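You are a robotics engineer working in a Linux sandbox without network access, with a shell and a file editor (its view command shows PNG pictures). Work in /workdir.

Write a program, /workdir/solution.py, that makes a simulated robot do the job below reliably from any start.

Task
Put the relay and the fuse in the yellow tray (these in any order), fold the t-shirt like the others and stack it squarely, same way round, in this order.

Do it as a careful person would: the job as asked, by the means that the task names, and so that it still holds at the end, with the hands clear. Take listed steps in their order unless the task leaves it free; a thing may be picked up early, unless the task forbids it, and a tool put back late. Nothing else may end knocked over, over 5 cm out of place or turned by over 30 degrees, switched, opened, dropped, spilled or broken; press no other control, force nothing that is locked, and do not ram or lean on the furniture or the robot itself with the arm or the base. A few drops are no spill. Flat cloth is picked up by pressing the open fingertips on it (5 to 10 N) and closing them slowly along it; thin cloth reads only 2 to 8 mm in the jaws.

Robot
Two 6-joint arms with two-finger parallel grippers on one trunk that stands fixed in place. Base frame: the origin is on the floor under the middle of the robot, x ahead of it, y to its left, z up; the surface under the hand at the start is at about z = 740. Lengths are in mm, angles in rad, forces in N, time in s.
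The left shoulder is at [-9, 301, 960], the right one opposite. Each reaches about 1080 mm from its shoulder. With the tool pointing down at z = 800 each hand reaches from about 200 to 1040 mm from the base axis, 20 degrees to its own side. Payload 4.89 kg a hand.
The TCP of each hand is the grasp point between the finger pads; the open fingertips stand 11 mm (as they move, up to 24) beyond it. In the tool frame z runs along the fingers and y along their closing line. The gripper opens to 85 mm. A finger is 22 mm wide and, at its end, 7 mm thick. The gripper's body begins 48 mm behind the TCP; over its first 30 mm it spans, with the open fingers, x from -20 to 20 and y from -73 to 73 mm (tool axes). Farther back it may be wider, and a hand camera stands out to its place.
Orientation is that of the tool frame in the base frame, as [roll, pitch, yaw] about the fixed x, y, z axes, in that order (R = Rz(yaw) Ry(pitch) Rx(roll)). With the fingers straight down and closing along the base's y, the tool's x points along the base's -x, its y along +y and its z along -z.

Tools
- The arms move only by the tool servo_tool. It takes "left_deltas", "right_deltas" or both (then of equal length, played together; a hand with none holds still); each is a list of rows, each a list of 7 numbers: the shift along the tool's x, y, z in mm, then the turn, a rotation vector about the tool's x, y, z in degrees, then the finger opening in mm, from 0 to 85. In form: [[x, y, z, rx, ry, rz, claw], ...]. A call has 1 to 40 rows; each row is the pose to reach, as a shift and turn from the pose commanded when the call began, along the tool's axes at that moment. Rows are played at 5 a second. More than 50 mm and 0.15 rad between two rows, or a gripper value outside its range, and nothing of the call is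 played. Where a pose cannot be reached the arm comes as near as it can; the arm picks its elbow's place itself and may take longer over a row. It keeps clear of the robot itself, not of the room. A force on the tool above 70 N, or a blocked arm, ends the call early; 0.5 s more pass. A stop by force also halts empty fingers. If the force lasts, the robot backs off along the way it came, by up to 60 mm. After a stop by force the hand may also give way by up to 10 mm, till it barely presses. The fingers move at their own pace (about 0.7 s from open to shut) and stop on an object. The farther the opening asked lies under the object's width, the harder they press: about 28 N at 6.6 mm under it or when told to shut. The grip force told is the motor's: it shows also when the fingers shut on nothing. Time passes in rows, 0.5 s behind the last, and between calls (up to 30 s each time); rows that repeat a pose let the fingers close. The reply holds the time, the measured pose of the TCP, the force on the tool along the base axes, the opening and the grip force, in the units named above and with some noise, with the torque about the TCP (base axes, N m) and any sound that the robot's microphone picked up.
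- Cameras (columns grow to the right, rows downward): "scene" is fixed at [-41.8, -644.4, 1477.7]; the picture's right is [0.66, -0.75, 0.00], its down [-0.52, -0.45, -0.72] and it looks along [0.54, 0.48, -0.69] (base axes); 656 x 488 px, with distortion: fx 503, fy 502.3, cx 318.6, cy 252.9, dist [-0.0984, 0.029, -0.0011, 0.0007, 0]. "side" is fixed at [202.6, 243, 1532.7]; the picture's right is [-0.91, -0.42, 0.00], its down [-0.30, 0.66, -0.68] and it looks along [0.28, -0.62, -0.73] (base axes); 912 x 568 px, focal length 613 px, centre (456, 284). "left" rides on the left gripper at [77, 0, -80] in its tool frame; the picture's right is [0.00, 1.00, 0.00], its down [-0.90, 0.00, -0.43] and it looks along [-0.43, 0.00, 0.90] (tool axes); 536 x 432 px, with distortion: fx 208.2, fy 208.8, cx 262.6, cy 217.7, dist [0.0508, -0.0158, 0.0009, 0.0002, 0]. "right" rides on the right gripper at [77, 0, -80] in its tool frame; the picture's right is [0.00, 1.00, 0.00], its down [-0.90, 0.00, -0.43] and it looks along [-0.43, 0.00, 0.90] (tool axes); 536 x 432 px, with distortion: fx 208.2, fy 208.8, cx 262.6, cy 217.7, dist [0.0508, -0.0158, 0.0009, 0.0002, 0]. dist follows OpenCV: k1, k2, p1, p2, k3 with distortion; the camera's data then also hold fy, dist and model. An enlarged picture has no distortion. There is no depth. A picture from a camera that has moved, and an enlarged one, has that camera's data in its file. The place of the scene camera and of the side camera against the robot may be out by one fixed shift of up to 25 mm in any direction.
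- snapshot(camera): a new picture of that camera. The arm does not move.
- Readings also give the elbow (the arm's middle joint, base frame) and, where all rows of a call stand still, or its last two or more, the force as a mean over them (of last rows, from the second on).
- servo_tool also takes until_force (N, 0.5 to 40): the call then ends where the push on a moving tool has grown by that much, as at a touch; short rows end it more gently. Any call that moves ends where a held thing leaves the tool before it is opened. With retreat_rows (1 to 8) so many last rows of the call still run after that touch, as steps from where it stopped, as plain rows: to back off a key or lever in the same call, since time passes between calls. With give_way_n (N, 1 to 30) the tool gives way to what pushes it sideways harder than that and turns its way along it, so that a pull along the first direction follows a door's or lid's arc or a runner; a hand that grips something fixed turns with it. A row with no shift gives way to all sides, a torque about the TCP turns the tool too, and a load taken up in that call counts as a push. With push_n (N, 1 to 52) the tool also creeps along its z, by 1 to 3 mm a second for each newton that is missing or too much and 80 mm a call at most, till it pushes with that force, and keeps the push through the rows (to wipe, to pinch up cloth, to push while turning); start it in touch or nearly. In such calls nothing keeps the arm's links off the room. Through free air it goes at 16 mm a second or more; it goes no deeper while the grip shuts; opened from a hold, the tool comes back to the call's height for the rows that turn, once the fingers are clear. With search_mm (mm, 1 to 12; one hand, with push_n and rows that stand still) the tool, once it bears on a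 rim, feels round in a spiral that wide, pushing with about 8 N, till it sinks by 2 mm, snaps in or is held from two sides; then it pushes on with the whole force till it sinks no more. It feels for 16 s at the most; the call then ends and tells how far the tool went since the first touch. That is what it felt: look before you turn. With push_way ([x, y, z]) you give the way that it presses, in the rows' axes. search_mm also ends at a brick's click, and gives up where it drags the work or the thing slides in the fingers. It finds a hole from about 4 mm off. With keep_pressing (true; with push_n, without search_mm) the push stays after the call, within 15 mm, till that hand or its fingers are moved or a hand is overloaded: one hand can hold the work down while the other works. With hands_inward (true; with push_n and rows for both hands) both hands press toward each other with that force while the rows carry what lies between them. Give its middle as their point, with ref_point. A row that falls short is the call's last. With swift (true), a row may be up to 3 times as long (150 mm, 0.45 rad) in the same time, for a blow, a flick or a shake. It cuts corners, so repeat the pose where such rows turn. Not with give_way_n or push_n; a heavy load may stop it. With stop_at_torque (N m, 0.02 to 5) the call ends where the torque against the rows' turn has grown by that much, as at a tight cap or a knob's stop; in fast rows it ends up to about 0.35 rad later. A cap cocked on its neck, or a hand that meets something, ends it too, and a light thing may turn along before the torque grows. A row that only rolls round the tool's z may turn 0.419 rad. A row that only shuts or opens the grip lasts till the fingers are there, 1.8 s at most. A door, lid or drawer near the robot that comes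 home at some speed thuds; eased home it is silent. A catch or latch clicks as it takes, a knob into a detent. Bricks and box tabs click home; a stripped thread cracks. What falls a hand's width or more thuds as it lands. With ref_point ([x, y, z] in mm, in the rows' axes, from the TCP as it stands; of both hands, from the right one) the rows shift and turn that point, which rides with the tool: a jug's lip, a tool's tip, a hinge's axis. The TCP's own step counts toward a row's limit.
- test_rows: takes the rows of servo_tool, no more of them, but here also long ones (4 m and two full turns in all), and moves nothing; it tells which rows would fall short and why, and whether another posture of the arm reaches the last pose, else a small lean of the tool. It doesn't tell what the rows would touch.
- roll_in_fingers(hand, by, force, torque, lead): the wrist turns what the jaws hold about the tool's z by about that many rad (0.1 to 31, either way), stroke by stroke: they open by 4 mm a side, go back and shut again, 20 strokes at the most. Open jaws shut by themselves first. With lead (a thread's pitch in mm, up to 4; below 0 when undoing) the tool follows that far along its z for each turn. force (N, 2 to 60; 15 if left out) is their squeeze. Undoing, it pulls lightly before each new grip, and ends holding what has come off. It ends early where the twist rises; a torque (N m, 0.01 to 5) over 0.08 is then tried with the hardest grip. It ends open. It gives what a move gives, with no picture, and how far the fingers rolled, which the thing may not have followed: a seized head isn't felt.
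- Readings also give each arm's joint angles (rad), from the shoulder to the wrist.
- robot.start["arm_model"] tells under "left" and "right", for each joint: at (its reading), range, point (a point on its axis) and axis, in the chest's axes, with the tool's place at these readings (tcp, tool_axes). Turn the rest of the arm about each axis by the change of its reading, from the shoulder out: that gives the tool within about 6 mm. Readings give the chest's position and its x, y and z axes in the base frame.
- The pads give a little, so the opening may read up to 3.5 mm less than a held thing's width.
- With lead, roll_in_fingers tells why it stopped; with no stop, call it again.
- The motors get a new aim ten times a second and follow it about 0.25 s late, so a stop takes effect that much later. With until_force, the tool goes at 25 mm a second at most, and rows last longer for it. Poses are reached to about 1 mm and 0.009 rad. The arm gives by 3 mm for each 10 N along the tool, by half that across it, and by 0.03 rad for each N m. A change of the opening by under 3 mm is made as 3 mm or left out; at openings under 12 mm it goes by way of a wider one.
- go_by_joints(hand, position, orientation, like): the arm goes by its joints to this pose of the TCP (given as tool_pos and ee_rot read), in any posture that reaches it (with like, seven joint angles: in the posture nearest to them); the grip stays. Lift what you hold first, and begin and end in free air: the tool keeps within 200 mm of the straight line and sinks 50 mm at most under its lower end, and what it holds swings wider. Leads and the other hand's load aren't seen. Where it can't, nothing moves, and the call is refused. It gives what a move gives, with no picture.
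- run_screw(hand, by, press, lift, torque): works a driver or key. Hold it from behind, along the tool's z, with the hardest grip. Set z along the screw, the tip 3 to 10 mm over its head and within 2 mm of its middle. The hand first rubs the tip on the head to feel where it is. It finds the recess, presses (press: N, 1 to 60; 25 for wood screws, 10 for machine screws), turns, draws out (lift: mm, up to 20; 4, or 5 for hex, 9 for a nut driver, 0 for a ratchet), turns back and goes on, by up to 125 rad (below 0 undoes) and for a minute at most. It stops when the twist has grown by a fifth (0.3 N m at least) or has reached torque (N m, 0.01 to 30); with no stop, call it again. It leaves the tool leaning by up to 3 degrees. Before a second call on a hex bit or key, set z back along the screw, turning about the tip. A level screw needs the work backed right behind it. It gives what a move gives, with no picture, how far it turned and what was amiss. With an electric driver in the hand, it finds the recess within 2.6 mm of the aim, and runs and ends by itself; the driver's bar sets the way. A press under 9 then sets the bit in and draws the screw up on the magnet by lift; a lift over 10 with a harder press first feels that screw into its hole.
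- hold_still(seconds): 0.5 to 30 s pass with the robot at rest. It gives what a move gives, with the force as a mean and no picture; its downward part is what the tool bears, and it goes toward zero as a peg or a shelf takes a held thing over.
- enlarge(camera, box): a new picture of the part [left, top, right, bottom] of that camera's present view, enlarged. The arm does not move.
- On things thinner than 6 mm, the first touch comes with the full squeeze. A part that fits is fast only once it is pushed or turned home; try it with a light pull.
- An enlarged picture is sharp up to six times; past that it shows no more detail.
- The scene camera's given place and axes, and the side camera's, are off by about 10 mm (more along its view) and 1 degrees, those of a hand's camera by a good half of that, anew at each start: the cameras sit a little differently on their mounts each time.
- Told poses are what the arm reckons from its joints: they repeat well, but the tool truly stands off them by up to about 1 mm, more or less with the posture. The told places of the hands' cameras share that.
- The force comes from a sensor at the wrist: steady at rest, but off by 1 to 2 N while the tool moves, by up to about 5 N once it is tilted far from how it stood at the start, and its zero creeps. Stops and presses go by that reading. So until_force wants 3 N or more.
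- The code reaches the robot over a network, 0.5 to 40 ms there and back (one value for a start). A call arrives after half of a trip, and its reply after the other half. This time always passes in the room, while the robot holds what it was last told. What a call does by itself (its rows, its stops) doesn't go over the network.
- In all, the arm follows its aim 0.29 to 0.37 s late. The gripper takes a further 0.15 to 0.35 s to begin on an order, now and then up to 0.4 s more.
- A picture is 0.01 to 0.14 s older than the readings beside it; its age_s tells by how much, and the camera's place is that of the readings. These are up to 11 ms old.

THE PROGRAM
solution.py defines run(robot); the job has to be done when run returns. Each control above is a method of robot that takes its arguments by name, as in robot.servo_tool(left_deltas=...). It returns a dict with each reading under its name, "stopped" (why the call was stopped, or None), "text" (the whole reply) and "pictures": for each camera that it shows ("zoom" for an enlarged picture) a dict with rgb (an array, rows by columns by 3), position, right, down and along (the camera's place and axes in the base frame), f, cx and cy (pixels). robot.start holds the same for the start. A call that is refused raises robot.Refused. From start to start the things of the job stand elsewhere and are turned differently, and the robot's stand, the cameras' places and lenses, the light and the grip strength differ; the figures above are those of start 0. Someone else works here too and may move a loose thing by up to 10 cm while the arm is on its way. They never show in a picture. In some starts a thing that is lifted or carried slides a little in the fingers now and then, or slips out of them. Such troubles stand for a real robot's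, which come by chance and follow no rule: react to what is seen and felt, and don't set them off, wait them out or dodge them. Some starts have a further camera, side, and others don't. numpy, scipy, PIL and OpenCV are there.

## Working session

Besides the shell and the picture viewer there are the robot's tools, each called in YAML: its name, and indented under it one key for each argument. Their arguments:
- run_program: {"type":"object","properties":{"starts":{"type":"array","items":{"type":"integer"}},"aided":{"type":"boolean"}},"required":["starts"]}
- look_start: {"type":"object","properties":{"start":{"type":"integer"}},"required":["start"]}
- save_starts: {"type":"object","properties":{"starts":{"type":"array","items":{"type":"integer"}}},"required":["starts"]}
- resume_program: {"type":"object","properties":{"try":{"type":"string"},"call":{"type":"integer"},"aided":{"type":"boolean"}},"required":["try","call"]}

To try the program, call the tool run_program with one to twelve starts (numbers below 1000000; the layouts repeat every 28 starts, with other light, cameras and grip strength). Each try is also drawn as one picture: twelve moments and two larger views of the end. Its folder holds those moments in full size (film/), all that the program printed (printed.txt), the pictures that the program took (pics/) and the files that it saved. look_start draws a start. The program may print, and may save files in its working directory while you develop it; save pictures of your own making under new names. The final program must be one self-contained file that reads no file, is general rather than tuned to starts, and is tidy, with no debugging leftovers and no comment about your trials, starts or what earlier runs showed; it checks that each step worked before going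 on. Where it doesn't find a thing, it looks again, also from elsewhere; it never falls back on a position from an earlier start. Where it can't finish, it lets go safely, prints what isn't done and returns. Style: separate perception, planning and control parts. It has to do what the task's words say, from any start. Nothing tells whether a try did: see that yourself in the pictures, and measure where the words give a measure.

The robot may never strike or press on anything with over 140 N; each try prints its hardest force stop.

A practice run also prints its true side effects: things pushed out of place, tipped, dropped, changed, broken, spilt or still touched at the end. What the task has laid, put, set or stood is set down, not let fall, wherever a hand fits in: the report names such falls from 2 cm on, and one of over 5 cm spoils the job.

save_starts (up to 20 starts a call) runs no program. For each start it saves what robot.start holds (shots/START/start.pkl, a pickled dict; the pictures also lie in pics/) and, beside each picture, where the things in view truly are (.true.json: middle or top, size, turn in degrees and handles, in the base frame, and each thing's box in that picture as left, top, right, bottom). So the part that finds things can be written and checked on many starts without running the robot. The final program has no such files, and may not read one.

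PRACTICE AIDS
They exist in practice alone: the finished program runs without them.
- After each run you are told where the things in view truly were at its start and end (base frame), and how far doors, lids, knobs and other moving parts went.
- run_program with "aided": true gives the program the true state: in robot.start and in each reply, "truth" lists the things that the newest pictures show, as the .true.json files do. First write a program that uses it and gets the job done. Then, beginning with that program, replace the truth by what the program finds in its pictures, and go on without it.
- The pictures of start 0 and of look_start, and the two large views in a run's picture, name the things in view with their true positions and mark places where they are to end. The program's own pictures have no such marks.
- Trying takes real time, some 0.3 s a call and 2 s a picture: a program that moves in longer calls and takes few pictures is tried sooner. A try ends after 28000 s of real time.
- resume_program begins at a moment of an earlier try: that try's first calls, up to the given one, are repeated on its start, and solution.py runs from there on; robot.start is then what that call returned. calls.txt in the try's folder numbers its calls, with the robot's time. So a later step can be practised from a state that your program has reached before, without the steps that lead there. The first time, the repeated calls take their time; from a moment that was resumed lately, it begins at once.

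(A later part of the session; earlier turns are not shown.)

```bash
cd /workdir; cat src/d_plan.py src/d2_plan.py src/e_ctl.py
```

```text
# ======================================================================================
# Planning: where the hands go
# ======================================================================================
CAMERA = vec(77, 0, -80)
CAMERA_AXES = np.array([[0, 1, 0], [-0.903, 0, -0.43], [-0.43, 0, 0.903]])


def camera_pose(arm, xy, z, yaw=0.0, lean=0.0, gap=85.0):
    """The pose that puts a hand's camera at a place; it then looks along yaw, 25 degrees more than lean from down."""
    p = pose(xy, z, yaw, gap, lean * way(yaw))
    p[:3] -= tool_axes(p[None])[0] @ CAMERA
    return p


def lookout(arm, xy, distance, yaw=0.0):
    """The pose in reach from which a hand's camera looks most steeply at a spot on the table."""
    for slant in range(10, 70, 4):
        eye = xy - distance * np.sin(np.radians(slant)) * way(yaw)
        p = camera_pose(arm, eye, TABLE + distance * np.cos(np.radians(slant)), yaw, slant - 14.0)
        if p[0] < 330 or arm.stretch(p[:3], p[LEAN]) < arm.FARTHEST - 10:
            break
    return p


def overlook(arm, points, z, wall):
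    """The pose from which a hand's camera sees these points best, past its fingers; and how good that is."""
    centre = points.mean(0)
    heading = arm.heading(centre)
    turn, lean, back, height = (a.ravel() for a in np.meshgrid(
        (-90, -45, 0, 45, 90), np.arange(-30, 31, 10), np.arange(-60, 301, 60), (380, 450, 520, 600)))
    eyes = np.c_[centre - np.outer(back, way(heading)), z + height]
    poses = np.c_[eyes, heading + turn, np.outer(lean, way(heading)), np.full(len(turn), 85.0)]
    axes = tool_axes(poses)
    poses[:, :3] -= axes @ CAMERA
    seen = (np.c_[points, np.full(len(points), z)] - eyes[:, None]) @ axes @ CAMERA_AXES.T
    x, y = np.moveaxis(seen[..., :2] / np.maximum(seen[..., 2:], 1), -1, 0)
    hidden = np.maximum(np.max([abs(x) - 1.15, y - 0.19, -0.97 - y], 0).max(1), 0)
    room, links = arm.shape(poses)
    score = -900 * hidden - abs(back) / 4 - height / 10 - abs(turn) / 5 - abs(lean) / 4
    score -= 1000 * ((room < 12) | (wall_room(links, wall) < 10) | (arm.stretch(poses[:, :3], poses[:, LEAN]) < arm.NEAREST))
    return score.max(), poses[np.argmax(score)]


def nearest_yaw(arm, xy, closing, prefer=0.0):
    """The yaw that closes the fingers along a direction, nearest to the preferred turn of the wrist."""
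    middle = arm.heading(xy) + prefer
    return middle + wrap(closing - 90 - middle, 180)


def part_grasp(arm, part, square, neighbours):
    """A grasp across a small part that keeps the fingers away from what stands near it."""
    options = []
    for turn in (0, 90) if square else range(0, 180, 15):
        closing = part.angle + 90 + turn
        span = part.width if turn == 0 or not square else part.length
        p = pose(part.centre, TABLE + 27, nearest_yaw(arm, part.centre, closing), min(85, span + 26))
        fingers = part.centre + np.outer([-1.4, -1, 1, 1.4], way(closing)) * (p[GAP] / 2 + 5)
        free = min([n.outside(fingers).min() for n in neighbours] + [30])
        options.append((free - abs(p[YAW] - arm.heading(p)) / 20 - span / 2, p))
    return max(options, key=lambda o: o[0])[1]


def plane(z):
    """Level points from complex numbers."""
    return np.stack([z.real, z.imag], -1)


class Pushes:
    """The pushes that slide the pile: open fingers bear on an edge; off its middle they turn the pile too."""
    GYRATION = 140.0

    def __init__(self, arm, mat, room):
        self.arm, self.mat, self.room = arm, mat, room
        side, share = (a.ravel() for a in np.meshgrid(np.arange(4), np.linspace(-1, 1, 7)))
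        depth, half = vec(*PACKET)[side % 2] / 2, vec(*PACKET)[1 - side % 2] / 2 - 60
        travel = np.arange(0.0, 346, 15)
        self.normal = 1j ** side
        self.contact = self.normal * (depth + 11 + 1j * share * half)
        self.turn = np.outer(share * half / self.GYRATION ** 2, travel)
        self.shift = -self.normal[:, None] * travel * np.exp(0.5j * self.turn) * np.sinc(self.turn / 2 / np.pi)
        box = Patch(vec(0, 0), 0.0, *PACKET).corners()
        self.border = np.vstack([box, along_outline(box, 62.0)[0]]) @ (1, 1j)

    def leeway(self, centres, angles):
        """How far the pile is from what it must not touch, and from tipping off the table."""
        room = self.room(plane(centres[..., None] + np.exp(1j * angles)[..., None] * self.border)).min(-1)
        near, right = self.mat.corners().min(0)
        return np.min([room - 18, centres.real - near - 65, centres.imag - right - 30], 0)

    def expand(self, centres, angles, least):
        """The pile's poses along every push from these, and which of them can be had."""
        frames = np.exp(1j * angles)[:, None, None]
        centres, angles = centres[:, None, None] + frames * self.shift, angles[:, None, None] + self.turn
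        hands = centres + np.exp(1j * angles) * self.contact[:, None]
        hands[..., :1] += 30 * frames * self.normal[:, None]
        fingers = hands[..., None] + (1j * np.exp(1j * angles) * self.normal[:, None])[..., None] * vec(-50, 0, 50)
        out = abs(hands - complex(*self.arm.base[:2]))
        good = (self.leeway(centres, angles) > least) & (self.room(plane(fingers)).min(-1) > 22) & (out > 362) & (out < 915)
        return centres, angles, np.logical_and.accumulate(good, -1) & (np.arange(good.shape[-1]) > 0)

    def best(self, pile, strain):
        """The first of the pushes that lower a strain most, as (push, steps); None if none pays."""
        centres, angles = np.array([complex(*pile.centre)]), np.radians([pile.angle])
        least = min(0.0, self.leeway(centres, angles)[0] - 5)
        spent, firsts, best = np.zeros(1), None, (strain(centres, angles)[0], None)
        for _ in range(4):
            centres, angles, good = self.expand(centres, angles, least)
            if not good.any():
                break
            origin, push, steps = np.nonzero(good)
            centres, angles, spent = centres[good], angles[good], spent[origin] + 7 + steps / 4
            firsts = np.c_[push, steps] if firsts is None else firsts[origin]
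            cost = spent + strain(centres, angles)
            order = np.argsort(cost)[:30000]
            if cost[order[0]] < best[0]:
                best = cost[order[0]], firsts[order[0]]
            cells = np.round(np.c_[plane(centres[order]) / 45, angles[order] / 0.25])
            keep = order[np.sort(np.unique(cells, axis=0, return_index=True)[1])[:260]]
            centres, angles, spent, firsts = centres[keep], angles[keep], spent[keep], firsts[keep]
        return best[1]

    def course(self, pile, push, steps):
        """The hand's poses before, along and after a push, and where the pile should then be."""
        frame, turns = np.exp(1j * np.radians(pile.angle)), self.turn[push, :steps + 1]
        centres = complex(*pile.centre) + frame * self.shift[push, :steps + 1]
        spots = plane(centres + frame * np.exp(1j * turns) * self.contact[push])
        normals = plane(frame * np.exp(1j * turns) * self.normal[push])
        spots = np.vstack([spots[0] + 30 * normals[0], spots, spots[-1] + 20 * normals[-1]])
        yaws = angle_of(-normals[0]) + np.degrees(np.r_[0, turns, turns[-1]])
        spin = (yaws - self.arm.heading(spots))[len(yaws) // 2]
        yaws += wrap(spin, 360 if abs(wrap(spin)) < 112 else 180) - spin
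        return [pose(xy, TABLE + 17, yaw, 85) for xy, yaw in zip(spots, yaws)], \
            pile._replace(centre=plane(centres[-1]), angle=pile.angle + np.degrees(turns[-1]))


# ======================================================================================
# Planning: handling the shirt
# ======================================================================================
HANG = TABLE + 810
TIP = 24.0
SWAYS = np.array([(0.0, 0.0)] + [lean * way(a) for lean, step in ((10, 60), (21, 36), (33, 30)) for a in range(0, 360, step)])
# A line of cloth that two hands hold: its middle, direction and height, the fingers' lean, and how steeply it falls.
Bar = namedtuple('Bar', 'middle angle z lean slope', defaults=[(0.0, 0.0), 0.0])


def pinch_pose(arm, xy, closing, gap, floor, wall, prefer=None):
    """The most upright pose with both open fingertips on a spot, closing along an angle if the arm can."""
    wanted = nearest_yaw(arm, xy, closing, -35.0 * arm.side if prefer is None else prefer)
    options = [(yaw, lean) for yaw in np.linspace(wanted, arm.heading(xy), 7) for lean in range(-38, 39, 2)]
    poses = np.array([pose(xy - fingertip(gap) * way(lean)[1] * way(yaw),
                           floor + 2 + vec(fingertip(gap), 11) @ abs(way(lean)), yaw, gap, lean * way(yaw))
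                      for yaw, lean in options])
    length, (room, links) = arm.stretch(poses[:, :3], poses[:, LEAN]), arm.shape(poses)
    good = (length < arm.FARTHEST - 6) & (length > arm.NEAREST + 3) & (room > 0) & (wall_room(links, wall) > 0)
    cost = np.where(good, [abs(lean) + 0.35 * abs(yaw - wanted) for yaw, lean in options], np.inf)
    return poses[np.argmin(cost)] if good.any() else None


def tip_offset(lean):
    """From the TCP to the tips of the shut fingers."""
    tilt = np.radians(norm(lean, axis=-1, keepdims=True))
    return TIP * np.concatenate([unit(lean) * np.sin(tilt), -np.cos(tilt)], -1)


def bar_of(held):
    """The line from the first hand's fingertips to the second's, and its length."""
    a, b = (p[:3] + tip_offset(p[LEAN]) for p in held.values())
    return Bar((a + b)[:2] / 2, angle_of(b - a), (a + b)[2] / 2), norm((b - a)[:2])


def carried(arms, held, course, wall):
    """Waypoints by which two hands take the line between them along a course, leaning to keep clear of each other."""
    start, length = bar_of(held)
    legs, last = {h: [] for h in held}, {h: np.zeros(2) for h in held}
    for bar in course:
        poses, costs, links = [], [], []
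        for (hand, p), end in zip(held.items(), (-0.5, 0.5)):
            out, down = end * length * way(bar.slope)
            tips = pose(bar.middle + out * way(bar.angle), bar.z - down + TIP, p[YAW] + wrap(bar.angle - start.angle), 0, bar.lean)
            tried = arms[hand].leaned(tips + np.pad(SWAYS, ((0, 0), (4, 1))))
            tried[:, :3] -= tip_offset(tried[:, LEAN]) + TIP * UP
            room, shape = own_room(arms[hand], tried, wall)
            poses.append(tried)
            links.append(shape)
            costs.append(4 * np.maximum(0, 12 - room) + norm(tried[:, LEAN] - bar.lean, axis=1) + 0.6 * norm(SWAYS - last[hand], axis=1))
        cost = np.add.outer(*costs)
        for count in (1, 400):
            i, j = np.unravel_index(np.argsort(cost, None)[:count], cost.shape)
            squeeze = np.maximum(0, 45 - link_distance(links[0][i], links[1][j]))
            if not squeeze.any():
                break
        best = np.argmin(cost[i, j] + 3 * squeeze)
        for hand, tried, k in zip(held, poses, (i[best], j[best])):
            legs[hand].append(tried[k])
            last[hand] = SWAYS[k]
    return legs


def lifted(start, top):
    """The course from a line on the table up to one in the air: straight up at first, then over."""
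    turn, rise = wrap(top.angle - start.angle), top.z - start.z
    return [Bar(start.middle + k * (top.middle - start.middle), start.angle + k * turn, start.z + rise * h)
            for k, h in ((0, 0.1), (0.05, 0.4), (0.3, 0.75), (0.65, 0.97), (1, 1))]


def reared(start, length, top, slope):
    """The same, but the line's first end rises ahead of the other, so that cloth which lies across it slides off."""
    foot, turn = start.middle + length / 2 * way(start.angle), wrap(top.angle - start.angle)
    course = [Bar(foot - length / 2 * way(s)[0] * way(start.angle), start.angle, start.z + rise + length / 2 * way(s)[1], slope=s)
              for s, rise in ((0.1 * slope, 25), (0.45 * slope, 30), (0.8 * slope, 35), (slope, 70))]
    middle = (course[-1].middle + top.middle) / 2
    return course + [Bar(middle, start.angle + turn / 2, top.z - 0.4 * length * way(0.6 * slope)[1], slope=0.6 * slope), top]


def draped(end, ahead, profile, tilt):
    """The course that lays down what hangs from a line; the profile is (distance before the end, height above it)."""
    last = len(profile) - 1
    return [Bar(end.middle - before * ahead, end.angle, end.z + height, -tilt * ahead * max(0, 1 - (last - i) / 2))
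            for i, (before, height) in enumerate(profile)]


class Lane:
    """The free part of the mat between the tray and the pile, and how the arms reach it."""

    def __init__(self, arms, near, wall, tray, pile):
        self.arms, self.near, self.wall, self.tray, self.pile = arms, near, wall, tray, pile
        self.left, self.right = tray.corners()[:, 1].min(), pile.corners()[:, 1].max() + 10

    def middle(self, right_room, left_room):
        """The y nearest to the robot's middle that leaves so much room to the pile and to the tray."""
        return min(max(-70.0, self.right + right_room), self.left - left_room)

    def floor(self, xy):
        return PILE_TOP if self.pile.outside(xy) < 70 else TABLE

    def pinch(self, hand, xy, closing, gap, floor=TABLE, prefer=None):
        return pinch_pose(self.arms[hand], xy, closing, gap, floor, self.wall, prefer)

    def reach(self, ys, z, lean):
        """The least and the greatest x at which the hands reach their y's at a height, leaning so far at most."""
        xs = np.arange(150.0, self.wall - 55, 10)
        good = np.ones(len(xs), bool)
        for hand, y in ys.items():
            arm = self.arms[hand]
            poses = np.array([pose((x, y), z, 0, 0) for x in xs])
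            poses[:, YAW] = arm.heading(poses)
            poses = arm.leaned(poses)
            good &= (arm.shape(poses)[0] > 5) & (norm(poses[:, LEAN], axis=1) <= lean)
        if not good.any():
            raise Trouble('the hands do not both reach the free part of the mat')
        run = xs[blobs(good[None], 1)[0][0]]
        return run[0], run[-1]

    def within_reach(self, bar, length):
        """A line along y, moved along x as far as the hands need it."""
        ys = {h: bar.middle[1] + SIDE[h] * length / 2 for h in HANDS}
        return bar._replace(middle=vec(np.clip(bar.middle[0], *self.reach(ys, bar.z + TIP, 60)), bar.middle[1]))

    def hold(self, points, closing, gap, floor, plan):
        """How two hands best pinch two spots and take them along the course that a plan makes of their line."""
        options = []
        for order in (HANDS, HANDS[::-1]):
            choices = [[self.pinch(h, xy, closing, gap, floor, prefer) for prefer in (-88, 88)] for h, xy in zip(order, points)]
            for pair in itertools.product(*([p for p in c if p is not None] for c in choices)):
                held = dict(zip(order, pair))
                if spare_room(self.arms, {h: p[None] for h, p in held.items()}, self.wall) < -12:
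                    continue
                legs = carried(self.arms, held, sum(plan(*bar_of(held)), []), self.wall)
                paths = densify(self.arms, {h: [shifted(p, 100), p] + legs[h] for h, p in held.items()}, 45.0)
                room = spare_room(self.arms, paths, self.wall)
                effort = sum(norm(p[-1, LEAN]) + norm(held[h][LEAN]) + abs(p[:, YAW] - self.arms[h].heading(p)).max() / 12
                             for h, p in paths.items())
                options.append((3 * min(room, 30) - effort, room, held))
        return max(options, key=lambda o: o[0], default=(-np.inf, -np.inf, None))

    def trail(self, hand):
        """Where the low end of the shirt comes down from a hand, and where that hand goes to draw it out."""
        arm, other = self.arms[hand], self.arms[OTHER[hand]]
        spots = Chart((self.near + 95, self.right + 50), (self.near + 480, self.left - 50), 25.0).xy.reshape(-1, 2)
        aloft = arm.shape(arm.leaned(np.array([pose(xy, HANG, arm.heading(xy), 0) for xy in spots])))[0]
        taken = norm(spots - other.base[:2], axis=1)
        options = []
        for turn in range(-40, 81, 20):
            ends = spots + 330 * way(arm.side * (90 + turn))
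            line = np.linspace(spots, ends, 5)
            free = np.min([self.tray.outside(line).min(0) - 110, self.pile.outside(line).min(0) - 60,
                           line[3, :, 0] - self.near - 80, self.wall - 170 - ends[:, 0], 4 * (aloft - 2),
                           taken - 400, 900 - taken, norm(ends - arm.base[:2], axis=1) - 330], 0)
            score = np.minimum(free, 30) - abs(turn) / 4 - norm((spots + ends) / 2 - (560, -60), axis=1) / 25
            options.append((score.max(), spots[np.argmax(score)], ends[np.argmax(score)]))
        return max(options, key=lambda o: o[0])[1:]

    def side_course(self, start, length, sense, slope, room):
        """Hangs the shirt from one side and lays it flat, away from the robot (sense 1) or toward it (-1)."""
        y = self.middle(385, 380) - 250 + length / 2
        ys = {h: y + SIDE[h] * length / 2 for h in HANDS}
        low, high = self.reach(ys, TABLE + 35, 30)
        if sense > 0:
            ends = np.arange(self.near + 395, min(self.wall - 90, np.clip(V.get('land', 905), self.near + 396, max(830, self.near + 460))), 10)
            free = room(np.stack(np.meshgrid(ends, y + np.linspace(-380, 280, 15)), -1)).min(0) > 15
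            x = min(high, ends[max(0, np.logical_and.accumulate(free).sum() - 1)])
        else:
            x = max(low, self.near + 25)
        profile = [(575, 565), (430, 400), (300, 265), (160, 125), (62, 42), (0, 0)]
        end = Bar(vec(x, y), 90.0 - 3.5 * (sense > 0), TABLE + 12)
        course = [self.within_reach(bar, length) for bar in draped(end, vec(sense, 0), profile, 0)]
        return reared(start, length, course[0], slope) if slope else lifted(start, course[0]), course[1:]

    def tuck_course(self, start, _, short):
        """Lifts the flat shirt by a line across it and lays it down over its hem, which points toward the tray."""
        y = min(self.left - 42, start.middle[1] + 320) - short
        profile = V.get('tuck', [(358, 330), (280, 245), (175, 138), (72, 46), (0, 0)])
        course = draped(Bar(vec(start.middle[0], y), 0.0, TABLE + 16), vec(0, 1), profile, 20)
        return lifted(start, course[0]), course[1:]

    def stack_course(self, start, offset):
        """Hangs the shirt from a side fold and lays it on the pile there and back, so that both sides go under."""
        pile = self.pile
        end = Bar(pile.point(offset, V.get('edge', -122)), pile.angle + 180, PILE_TOP + 26)
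        profile = V.get('stack', [(40, 520), (55, 470), (270, 262), (165, 150), (100, 75), (45, 28), (0, 0)])
        course = draped(end, -way(pile.angle + 90), profile, V.get('tilt', 30))
        return lifted(start, course[0]), course[1:]

    def stack_strain(self, centres, angles):
        """How hard it is for the hands to lay the shirt on a pile at these poses."""
        frames = np.exp(1j * angles)
        left, right = (complex(*self.arms[h].base[:2]) for h in HANDS)
        far = np.maximum(abs(centres + frames * (-160 + 142j) - left), abs(centres + frames * (-160 - 128j) - left) + 15)
        near = abs(centres + frames * (95 - 128j) - right)
        crossed = abs(centres + frames * (-160 - 128j) - right)
        overhang = self.near - centres.real + abs(frames.real) * PACKET[0] / 2 + abs(frames.imag) * PACKET[1] / 2
        askew = abs(wrap(np.degrees(angles) + 85))
        return sum(weight * np.maximum(0, excess) for weight, excess in (
            (0.4, far - 930), (2, far - 1015), (1, 370 - near), (0.4, 430 - crossed), (2, 340 - crossed),
            (0.35, overhang), (2.5, askew - 15)))


# ======================================================================================
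# Control: hands and eyes
# ======================================================================================
class Hands:
    """Moves both hands and keeps track of where they were told to be."""

    def __init__(self, robot):
        self.robot, self.reading = robot, robot.start
        self.arms = {h: Arm(h, robot.start) for h in HANDS}
        self.pose = {h: self.measured(h, min(85.0, robot.start[h + '_finger_gap'])) for h in HANDS}
        self.mounts, self.wall = {h: [] for h in HANDS}, np.inf
        self.first_views = [self.view_of(h, robot.start['pictures'][h]) for h in HANDS]

    def measured(self, hand, gap):
        axes = Rotation.from_euler('xyz', self.reading[hand + '_ee_rot']).as_matrix()
        return self.arms[hand].pose_of(vec(*self.reading[hand + '_tool_pos']), axes, gap)

    def gap(self, hand):
        return self.reading[hand + '_finger_gap']

    def force(self, hand):
        return vec(*self.reading[hand + '_contact_force'])

    def play(self, rows, **options):
        """Plays poses at five a second. Returns why the robot stopped early, or None."""
        count = len(next(iter(rows.values())))
        for first in range(0, count, 40):
            arguments, swift = dict(options), False
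            for hand, poses in rows.items():
                poses = np.vstack([self.pose[hand], poses[first:first + 40]])
                axes = tool_axes(poses)
                turns = Rotation.from_matrix(axes[0].T @ axes)
                swift |= norm(np.diff(poses[:, :3], axis=0), axis=1).max() > 49
                swift |= (turns[:-1].inv() * turns[1:]).magnitude().max() > 0.147
                arguments[hand + '_deltas'] = np.c_[(poses[1:, :3] - poses[0, :3]) @ axes[0],
                                                    turns[1:].as_rotvec(degrees=True), poses[1:, GAP]].tolist()
            if swift:
                arguments['swift'] = True
            try:
                self.reading = self.robot.servo_tool(**arguments)
            except self.robot.Refused as refusal:
                return str(refusal)
            why = self.reading['stopped'] or ('out of reach' if 'out of reach' in self.reading['text'] else None)
            for hand, poses in rows.items():
                goal = poses[first:first + 40][-1]
                gap = goal[GAP] if not why or self.pose[hand][GAP] == goal[GAP] else np.clip(self.gap(hand), 0, 85)
                seen = self.measured(hand, gap)
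                self.pose[hand] = seen if why or norm(seen[:3] - goal[:3]) > 15 else goal.copy()
            if why:
                return why
        return None

    def run(self, *stages):
        """Plays stages of rows as one move; a hand that a stage leaves out holds still in it."""
        last = dict(self.pose)
        rows = {h: [] for stage in stages for h in stage}
        for stage in stages:
            count = len(next(iter(stage.values())))
            for hand in rows:
                rows[hand] += list(stage.get(hand, [last[hand]] * count))
                last[hand] = rows[hand][-1]
        why = self.play({h: np.array(r) for h, r in rows.items()})
        if why:
            raise Trouble('a move was cut short: %s' % why)

    def room(self, goals, start=None):
        start = start or self.pose
        dense = densify(self.arms, {h: [start[h]] + list(goals.get(h, [])) for h in HANDS}, 30.0)
        return spare_room(self.arms, {h: p[1:] if len(p) > 1 else p for h, p in dense.items()}, self.wall)

    def move(self, *legs, speed=650.0):
        """Moves through waypoints. A leg is a dict of them by hand, or such a dict and its own speed."""
        start, stages = dict(self.pose), []
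        for leg in legs:
            goals, pace = leg if isinstance(leg, tuple) else (leg, speed)
            if self.room(goals, start) < -12:
                raise Trouble('the arms have no room for a move')
            stages.append(timed(densify(self.arms, {h: [start[h]] + list(w) for h, w in goals.items()}), pace))
            start.update({h: rows[-1] for h, rows in stages[-1].items()})
        self.run(*stages)

    def grip(self, hands, gap):
        self.run({h: [shifted(self.pose[h], 0.1 * k, gap) for k in range(1, 7)] for h in hands})

    def touch_down(self, hand, depth, force):
        """Lowers a hand slowly till it bears on something. Tells whether it did."""
        rows = [shifted(self.pose[hand], -dz) for dz in np.arange(2.5, depth + 1, 2.5)]
        return self.play({hand: np.array(rows)}, until_force=force) is not None

    def wait(self, seconds):
        self.reading = self.robot.hold_still(seconds=seconds)

    def view_of(self, hand, picture):
        if len(self.mounts[hand]) < 5 and self.gap(hand) > 84.5 and 'dist' in picture:
            error = View(picture).mount_error()
            self.mounts[hand] += [] if error is None else [error]
        return View(picture, np.median(self.mounts[hand] or [np.zeros(4)], 0))

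    def look(self, hand):
        return self.view_of(hand, self.robot.snapshot(camera=hand)['pictures'][hand])

    def look_closely(self, hand, view, corners, z):
        """An enlarged picture of the part of a hand's present view that holds these points."""
        u, v = view.project(corners, z)
        rows, columns = view.kind.shape
        box = np.clip([u.min(), v.min(), u.max(), v.max()], 0, [columns, rows] * 2).astype(int)
        if min(box[2:] - box[:2]) < 20:
            return view
        return self.view_of(hand, self.robot.enlarge(camera=hand, box=box.tolist())['pictures']['zoom'])
```

```bash
cd /workdir; cat src/f_job.py; cat src/z0.py src/z_lanes.py src/z1.py
```

```text
# ======================================================================================
# Control: the job
# ======================================================================================
class Bench:
    """What is known of the work place, and the looking that it takes."""

    def __init__(self, hands):
        self.hands, self.arms = hands, hands.arms
        self.mat = self.tray = self.pile = self.floor = None

    @property
    def near(self):
        return self.mat.centre[0] - self.mat.length / 2

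    def parked(self, hand, farther=0.0):
        y = SIDE[hand] * (max(420, SIDE[hand] * self.mat.centre[1] + 520) + farther)
        return pose((430, y), 1200, 0, self.hands.pose[hand][GAP])

    def travel(self, goals, height=900.0, then=()):
        """Takes hands up and over to their goals; an idle hand that is in the way steps aside."""
        hands, best = self.hands, None
        raised = {h: shifted(p, max(0, height - p[2])) for h, p in hands.pose.items()}
        paths = {h: [raised[h]] + list(w) for h, w in goals.items()}
        plans = [[paths]]
        for farther in (0.0, 280.0):
            both = {h: [raised[h], self.parked(h, farther)] for h in HANDS if h not in goals and raised[h][GAP] > 20 and self.mat}
            both.update(paths)
            plans += [[both]] + [[{h: w} for h, w in order] for order in itertools.permutations(both.items())]
        for hand, other in itertools.permutations(HANDS):
            if raised[hand][GAP] > 20 and self.mat:
                low = shifted(self.parked(hand), raised[hand][2] - 1200)
                for way_out in ([shifted(raised[hand], xy=low[:2])], [raised[hand], low]):
                    plans.append([{hand: way_out + [self.parked(hand)]}] + [{h: w} for h, w in (
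                        (other, paths.get(other)), (hand, goals.get(hand))) if w])
        for plan in plans:
            start, room = dict(hands.pose), np.inf
            for leg in plan:
                room = min(room, hands.room(leg, start))
                start.update({h: w[-1] for h, w in leg.items()})
            if best is None or room > best[0] + 5:
                best = room, plan
            if room > 15:
                break
        hands.move(*best[1], *then)

    def survey(self, spread=0.0):
        """Pictures of the whole mat from both hands."""
        spots = {h: self.mat.centre + vec(-30, SIDE[h] * (300 + spread)) for h in HANDS}
        self.travel({h: [lookout(self.arms[h], vec(xy[0], np.clip(xy[1], *sorted((-50 * SIDE[h], 900 * SIDE[h])))), 660)]
                     for h, xy in spots.items()})
        return [self.hands.look(h) for h in HANDS]

    def explore(self):
        """Finds the mat and the tray."""
        views = self.hands.first_views
        for lean in (0.0, -15.0, 15.0):
            self.hands.move({h: [pose(p[:2], 1260, 0, 85, (lean, 0))] for h, p in self.hands.pose.items()})
            views = views + [self.hands.look(h) for h in HANDS]
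            self.mat = find_mat(views)
            if self.mat:
                break
        else:
            raise Trouble('the mat is not to be seen')
        for spread in (0.0, 150.0, -100.0):
            views = views + self.survey(spread)
            self.mat = find_mat(views)
            self.tray = find_tray(views[2:], self.mat)
            self.pile = find_pile(views[-2:], self.mat)
            if self.tray and self.pile:
                self.hands.wall = self.mat.centre[0] + self.mat.length / 2 + 10
                return views[-2:]
        raise Trouble('the tray or the pile is not to be seen')

    def overlook(self, points, z, among=HANDS):
        """A picture of these points from above, and the hand that took it."""
        _, goal, hand = max((overlook(self.arms[h], points, z, self.hands.wall) + (h,) for h in among), key=lambda o: o[0])
        goals, other = {hand: [goal]}, self.hands.pose[OTHER[hand]]
        if norm(other[:2] - points.mean(0)) < 480:
            goals[OTHER[hand]] = [shifted(self.parked(OTHER[hand]), gap=85)]
        self.travel(goals, 880)
        return self.hands.look(hand), hand

    def hand_for(self, *spots):
        """The hand that reaches these spots more easily."""
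        return min(HANDS, key=lambda h: max(abs(norm(xy - self.arms[h].base[:2]) - 600) for xy in spots))


class Parts:
    """Puts the small parts in the tray."""
    NAMES = ('relay', 'fuse')

    def __init__(self, bench):
        self.bench, self.hands = bench, bench.hands
        self.seen, self.mistaken = {}, []

    def candidates(self, view, name):
        """What may be a part in a picture; the relay's white label is not the fuse."""
        found = find_parts(view, name, self.bench.mat)
        relays = find_parts(view, 'relay', self.bench.mat)[:1] if name == 'fuse' and found else []
        return [f for f in found if all(norm(f[1].centre - relay.centre) > 22 for _, relay in relays)]

    def note(self, views, names=NAMES):
        """Notes where these pictures show the parts; the clearest sight of each counts."""
        for name in names:
            found = [(flaw + 0.4 * sum(norm(box.centre - xy) < 40 for xy in self.mistaken), box)
                     for view in views for flaw, box in self.candidates(view, name)]
            flaw, box = min(found, key=lambda f: f[0], default=(np.inf, None))
            self.seen[name] = box if flaw < 0.8 else None

    def stowed(self, name):
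        return self.seen[name] is not None and self.bench.tray.outside(self.seen[name].centre) < -8

    def find(self, name):
        """Looks over the mat, then along its edges from outside."""
        bench, mat = self.bench, self.bench.mat
        if self.seen[name] is None:
            self.note(bench.survey(), [name])
        for ahead, left in ((-1, 0.75), (-1, 0.3), (-0.2, 1.05), (-0.3, 0.4), (-1, -0.2), (0.3, 0.6)):
            if self.seen[name] is not None:
                return
            xy = mat.point(ahead * (mat.length / 2 + 20), left * mat.width / 2)
            hand = bench.hand_for(xy)
            with suppress(Trouble):
                bench.travel({hand: [camera_pose(bench.arms[hand], xy, TABLE + 380, bench.arms[hand].heading(xy))]})
                self.note([self.hands.look(hand)], [name])
        if self.seen[name] is None:
            raise Trouble('the %s is not to be seen' % name)

    def sight(self, hand, name, around):
        """The part in a new picture, and the tray too if that shows."""
        view = self.hands.look(hand)
        self.bench.tray = find_tray([view], self.bench.mat) or self.bench.tray
        found = [box for _, box in self.candidates(view, name) if norm(box.centre - around) < 150]
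        self.seen[name] = found[0] if found else None
        if not found:
            self.mistaken.append(around)
            raise Trouble('the %s is no longer where it was' % name)
        return found[0]

    def pick(self, hand, name):
        hands, arm, part = self.hands, self.hands.arms[hand], self.seen[name]
        for _ in range(4):
            eye = 2 * part.centre - self.bench.mat.nearest(part.centre, 40 if name == 'fuse' else 0)
            self.bench.travel({hand: [camera_pose(arm, eye, TABLE + 250, arm.heading(eye))]}, 860)
            part, before = self.sight(hand, name, part.centre), part
            if norm(part.centre - before.centre) > 35:
                continue
            others = [self.bench.tray] + [box for n, box in self.seen.items() if n != name and box is not None]
            grasp = part_grasp(arm, part, name == 'relay' or part.length > 1.6 * part.width, others)
            hands.move({hand: [shifted(grasp, 62)]})
            if norm(self.sight(hand, name, part.centre).centre - part.centre) < 14:
                break
            part = self.seen[name]
        else:
            raise Trouble('the %s does not stay put' % name)
        hands.move({hand: [grasp]}, speed=140)
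        hands.grip([hand], 10)
        if hands.gap(hand) < 14:
            raise Trouble('the %s is not in the fingers' % name)

    def place(self, hand, name):
        hands, arm = self.hands, self.hands.arms[hand]
        low = hands.pose[hand]
        for height in (45, 45, 17):
            tray = self.bench.tray
            slots = [tray.point(s * 0.21 * tray.length, 0) for s in (1, -1)]
            other = next((self.seen[n] for n in self.NAMES if n != name and self.stowed(n)), None)
            slot = max(slots, key=lambda xy: xy[0] if other is None else norm(xy - other.centre))
            goal = pose(slot, low[2] + height, nearest_yaw(arm, slot, tray.angle + 90), low[GAP])
            if height == 17:
                hands.move({hand: [goal]}, speed=120)
            elif norm(goal[:2] - hands.pose[hand][:2]) > 12:
                self.bench.travel({hand: [goal]}, goal[2] + 14 * (other is not None))
                self.bench.tray = find_tray([hands.look(hand)], self.bench.mat) or tray
            if hands.gap(hand) < 14:
                raise Trouble('the %s slipped out' % name)
        hands.touch_down(hand, 20, 4)
        hands.grip([hand], hands.gap(hand) + 18)
        hands.move({hand: [shifted(hands.pose[hand], 75)]}, speed=250)

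    def check(self, hand):
        tray, arm = self.bench.tray, self.hands.arms[hand]
        self.bench.travel({hand: [lookout(arm, tray.centre, 380, arm.heading(tray.centre))]}, 840)
        view, before = self.hands.look(hand), dict(self.seen)
        self.bench.tray = find_tray([view], self.bench.mat) or tray
        self.note([view])
        return before

    def stow_all(self, views):
        self.note(views)
        for _ in range(8):
            name = next((n for n in self.NAMES if not self.stowed(n)), None)
            if name is None:
                return
            self.find(name)
            if self.stowed(name):
                continue
            hand = self.bench.hand_for(self.seen[name].centre, self.bench.tray.centre)
            try:
                self.pick(hand, name)
                self.place(hand, name)
            except Trouble as trouble:
                print('Trying again: %s.' % trouble)
                self.let_go(hand)
            before = self.check(hand)
            self.seen.update({n: box for n, box in before.items() if n != name and self.seen[n] is None})
        if not all(self.stowed(n) for n in self.NAMES):
            raise Trouble('the relay or the fuse is not in the tray')

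    def let_go(self, hand):
        """Sets down whatever the hand still holds and opens it."""
        hands = self.hands
        if hands.pose[hand][GAP] < 20:
            if hands.gap(hand) > 14:
                hands.touch_down(hand, min(95, hands.pose[hand][2] - TABLE - 20), 4)
            hands.grip([hand], min(85, hands.gap(hand) + 25))


class Pile:
    """Slides the pile of folded shirts to where the work needs it, and back."""

    def __init__(self, bench):
        self.bench, self.hands, self.level = bench, bench.hands, PILE_TOP
        views = bench.survey()
        bench.floor = Floor(views, bench.mat)
        bench.pile = find_pile(views, bench.mat, bench.pile) or bench.pile
        view = self.sight()
        self.home = bench.pile = collar_first(view, bench.pile)

    def sight(self):
        """Finds the pile anew. Returns the picture."""
        bench = self.bench
        for margin in (60, 200, 330):
            box = bench.pile._replace(length=PACKET[0] + margin, width=PACKET[1] + margin)
            view, _ = bench.overlook(box.corners(), self.level, ['right'])
            pile = find_pile([view], bench.mat, bench.pile, self.level)
            if pile:
                moved, bench.pile = norm(pile.centre - box.centre), pile
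                if moved < margin / 2 + 15:
                    return view
        raise Trouble('the pile is not to be seen')

    def slide(self, strain, room=None):
        """Pushes the pile as long as that lowers a strain."""
        bench, hands = self.bench, self.hands
        pushes = Pushes(hands.arms['right'], bench.mat, room or bench.floor)
        self.sight()
        for _ in range(9):
            push = pushes.best(bench.pile, strain)
            if push is None:
                break
            course, expected = pushes.course(bench.pile, *push)
            note('push %s -> %s' % (push, expected))
            try:
                bench.travel({'right': [shifted(course[0], 125)]}, 890, [({'right': course[:1]}, 220)])
                bench.pile = expected
                hands.move(({'right': course[1:-1]}, 120), ({'right': [course[-1], shifted(course[-1], 110)]}, 260))
            except Trouble as trouble:
                print('Looking at the pile again: %s.' % trouble)
            self.sight()
            note('pile %s' % (bench.pile,), pile=True)
        note('strain %.0f' % strain(np.array([complex(*bench.pile.centre)]), np.radians([bench.pile.angle]))[0])

    def off_home(self, centres, angles):
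        return abs(centres - complex(*self.home.centre)) + 3 * abs(wrap(np.degrees(angles) - self.home.angle))

    def clear_lane(self, y, room):
        """Slides the pile aside till all of it lies to the right of a line. Tells whether there was need to."""
        def strain(centres, angles):
            reach = abs(np.sin(angles)) * PACKET[0] / 2 + abs(np.cos(angles)) * PACKET[1] / 2
            return np.maximum(0, centres.imag + reach - y) + 0.1 * self.off_home(centres, angles)

        needed = self.bench.pile.corners()[:, 1].max() > y + 8
        if needed:
            self.slide(strain, room)
        return needed

    def put_back(self):
        self.slide(self.off_home)
        pile = self.bench.pile
        if norm(pile.centre - self.home.centre) > 40 or abs(wrap(pile.angle - self.home.angle)) > 20:
            raise Trouble('the pile is not back in its place')

KEYS = {0: [560, -25, 1050, 502, -565, 1117], 1: [383, -62, 1113, 480, -558, 1068], 2: [638, 226, 1049, 556, -229, 1064], 3: [506, 244, 1079, 567, -197, 1069], 4: [546, 124, 1056, 604, -276, 1097], 5: [546, 517, 1119, 551, -104, 1058], 6: [530, 181, 1099, 519, -213, 1116], 7: [591, 174, 1121, 672, -291, 1043], 8: [514, 581, 1062, 474, 24, 1105], 9: [597, 214, 1060, 630, -242, 1038], 10: [472, -50, 1111, 432, -557, 1077], 11: [469, -73, 1048, 499, -524, 1020], 12: [648, 323, 1036, 638, -259, 1074], 13: [565, 285, 1021, 539, -152, 1068], 14: [680, 237, 1048, 616, -215, 1035], 15: [635, 132, 1042, 614, -402, 1076], 16: [715, 296, 1018, 625, -314, 1036], 17: [601, 253, 1121, 664, -253, 1064], 18: [626, 283, 1099, 539, -269, 1059], 19: [633, 495, 1062, 548, -119, 1101], 20: [600, 312, 1086, 535, -168, 1107], 21: [510, 232, 1084, 537, -294, 1030], 22: [635, 249, 1089, 545, -132, 1115], 23: [506, 242, 1020,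 621, -192, 1054], 24: [652, 241, 1045, 538, -156, 1125], 25: [590, 118, 1108, 652, -378, 1045], 26: [604, 406, 1083, 554, -86, 1082], 27: [573, 194, 1035, 629, -308, 1029]}
LANES = {k: dict(tolerance=40, repeat=1) for k in range(28)}


import time, json, traceback
LOG = open('log.txt', 'a')
def log(*a): print(*a, file=LOG, flush=True)
np.set_printoptions(precision=1, suppress=True, linewidth=200)
V = {}; D = dict(t0=time.time(), k=0, T=None, cap=5200)
class Abort(BaseException): pass
class Spy:
    def __init__(s, r): s.r = r; s.start = r.start; s.Refused = r.Refused; s.n = 0; s.take(r.start)
    def take(s, o):
        for t in o.get('truth') or []:
            if t['name'] == 'orange t-shirt' and 'own_corners' in t: D['T'] = t
        P = sorted([t for t in o.get('truth') or [] if t['name'].startswith('folded')], key=lambda t: -t['centre'][2])
        if P: D['P'] = [(t['centre'][:2], wrap(t['yaw'] + 90)) for t in P]
    def __getattr__(s, k):
        def f(**a):
            if time.time() - D['t0'] > D['cap']: raise Abort()
            o = getattr(s.r, k)(**a); s.n += 1; s.take(o)
            if o.get('stopped'): log('   stop', s.n, o['stopped'][:150])
            if 'out of reach' in o.get('text', ''): log('   short', s.n, o['text'][:400])
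            return o
        return f
def overlay(sheet, views, level, lines, marks):
    ims = [sample(v.rgb, *v.project(sheet.xy, level)) for v in views]; im = ims[0]
    if len(views) > 1:
        k0, k1 = (v.kinds(sheet.xy, level) for v in views)
        use = ((sheet.xy[..., 1] < (views[0].position[1] + views[1].position[1]) / 2) & (k1 != 0)) | (k0 == 0); im[use] = ims[1][use]
    sc = 2; im = cv2.resize(np.clip(im * .88, 0, 255).astype('u1')[::-1, ::-1, ::-1].copy(), None, fx=sc, fy=sc); H, W = sheet.mask.shape
    px = lambda p: np.round((np.c_[W - 1 - (p[:, 1] - sheet.low[1]) / sheet.step, H - 1 - (p[:, 0] - sheet.low[0]) / sheet.step] + .5) * sc - .5).astype('i4')
    for pts, col in lines: cv2.polylines(im, [px(np.array(pts))], False, col, 1, cv2.LINE_AA)
    for m in marks: cv2.circle(im, tuple(int(x) for x in px(np.array([m]))[0]), 4, (0, 255, 0), 1, cv2.LINE_AA)
    if D['T']:
        for i, c in enumerate(D['T']['own_corners'] + [D['T']['neck']]): cv2.putText(im, '0123n'[i], tuple(int(x) for x in px(np.array([c[:2]]))[0] + (-4, 4)), 0, .4, (0, 0, 0), 1)
    return im
def note(text, *cams, sheet=None, marks=(), frame=None, box=None, views=None, level=TABLE + 5, trace=False, pile=False, face=None):
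    hands = D['hands']; o = hands.reading
    for c in cams:
        if c in hands.robot.start['pictures'] and not D.get('standin'): hands.robot.snapshot(camera=c)
    log(f"[#{hands.robot.n} t={o['clock']:.1f} real={time.time() - D['t0']:.0f}] {text} |".replace('np.float64', '').replace('array', ''), *[f"{h[0].upper()} {' '.join('%.0f' % x for x in hands.pose[h][:6])} F{','.join('%.0f' % x for x in o[h + '_contact_force'])} g{o[h + '_finger_gap']}" for h in HANDS if hands.pose[h][GAP] < 80])
    if D['T'] and (cams or sheet): log('      ~', *[','.join('%.0f' % x for x in c) for c in D['T']['own_corners'] + [D['T']['neck']]], 'top', round(D['T']['top_z']))
    if pile and 'P' in D: log('      pile truth', D['P'])
    if face is not None and D['T']:
        c = np.array(D['T']['own_corners'])[:, :2]; log('   truth face', ((c[3] - c[2]) @ across(-way(face.angle)) > 0) != bool(D.get('standin')))
    if trace: log(traceback.format_exc()[-900:])
    if sheet is not None:
        lines = [(sheet.outline(sheet.mask), (90, 40, 0))]
        if frame is not None and frame.length == 0: lines.append(([frame.point(*p) for p in np.vstack([SLEEVE, neckline(22), SLEEVE[::-1] * (1, -1)])], (255, 255, 255)))
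        elif frame is not None: lines += [([frame.point(0, b), frame.point(660, b)], (255, 255, 255)) for b in (143, -143)]
        if box is not None: lines.append((np.vstack([box.corners()] * 2), (255, 255, 255)))
        im = overlay(sheet, views or sheet.views, level, lines, marks); cv2.putText(im, f'#{hands.robot.n} {text[:40]}', (4, 14), 0, .5, (0, 0, 0), 1); cv2.imwrite(f"n{D['k']:02d}.jpg", im); D['k'] += 1
_init = Sheet.__init__
def _init2(s, views, *a): s.views = views; _init(s, views, *a)
Sheet.__init__ = _init2
_shut, _press, _move = Handling.shut, Handling.press, Hands.move
def shut2(s, *a, **k): note('down'); _shut(s, *a, **k); note('shut')
def move2(s, *legs, **k):
    try: _move(s, *legs, **k)
    except Trouble as t:
        if 'no room' in str(t):
            start = dict(s.pose)
            for leg in legs:
                g = leg[0] if isinstance(leg, tuple) else leg; d = densify(s.arms, {h: [start[h]] + list(g.get(h, [])) for h in HANDS}, 30.); start.update({h: p[-1] for h, p in d.items()})
                sh = {h: s.arms[h].shape(d[h]) for h in HANDS}; ld = link_distance(sh['left'][1], sh['right'][1])
                log('WHY', [(h, sh[h][0].min().round(), d[h][sh[h][0].argmin()].round().tolist(), 'low', ((sh[h][1][:, 2:7, :, 2].min(2) - Arm.RADII[2:7]).min() - TABLE).round(), 'wall', wall_room(sh[h][1], s.wall).min().round()) for h in HANDS], ld.min().round(), [d[h][ld.argmin()].round().tolist() for h in HANDS])
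        raise
Handling.shut, Hands.move = shut2, move2
def setup(robot):
    D['standin'] = 'WORLD' in globals(); robot = Spy(robot); hands = D['hands'] = Hands(robot); b = Bench(hands)
    key = min(KEYS, key=lambda k: norm(vec(*KEYS[k]) - (robot.start['left_tool_pos'] + robot.start['right_tool_pos']))); V.update(LANES.get(key, {})); log('layout', key, V)
    return hands, b
def guarded(f):
    try: f()
    except Abort: log('ABORT')
    except Exception: log(traceback.format_exc())
def shirt_job(b):
    pile = Pile(b); log('home', pile.home)
    sh = Shirt(b, pile)
    try:
        while True:
            sh.fold_and_stack(); note('SUCCESS')
            if D['standin'] or not V.get('repeat') or time.time() - D['t0'] > D['cap'] - 1500: break
    except Trouble as t: log('SHIRT', t)
    pile.put_back(); note('done', pile=True)
def run(robot):
    hands, b = setup(robot)
    def job():
        views = b.explore(); log('mat', b.mat, '\ntray', b.tray, '\npile', b.pile)
        try: V.get('skip') or Parts(b).stow_all(views)
        except Trouble as t: log('PARTS', t)
        note('parts done'); shirt_job(b)
    guarded(job)
def flat(robot):
    hands, b = setup(robot); V['attempts'] = 1; V['again'] = ()
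    def job():
        b.explore(); [t['p'].__setitem__(slice(0, 2), WORLD.tray[:2]) for t in WORLD.things.values()]; clear = Pile.clear_lane
        def clear2(s, y, room):
            clear(s, y, room)
            if n[0]: return True
            lane = Shirt(b, s).lane; WORLD.c.flat((lane.near + 235, lane.middle(385, 380) + 330), -90, bool(WORLD.calls % 2 or 1)); WORLD.c.set(WORLD.c.x + [0, 0, 12]); WORLD.quiet = 0; hands.wait(1); return True
        Pile.clear_lane = clear2; flat0 = Shirt.lies_flat; n = [0]
        def flat2(*a): n[0] += 1; flat0(*a); return True
        def stop(*a): raise Abort()
        globals().update(neckline_strength=lambda *a: 1., creased=lambda *a: 0.); Shirt.lies_flat = flat2; Shirt.shake_out = stop; shirt_job(b)
    guarded(job)
def back(robot):
    def bad(s): raise Trouble('forced')
    Shirt.inspect = bad; fs = Shirt.fold_and_stack
    def fs2(s): V['attempts'] = 2; V['tolerance'] = 60; return fs(s)
    Shirt.fold_and_stack = fs2; flat(robot)
def heap(robot):
    Shirt.TIME = 330; run(robot)
```

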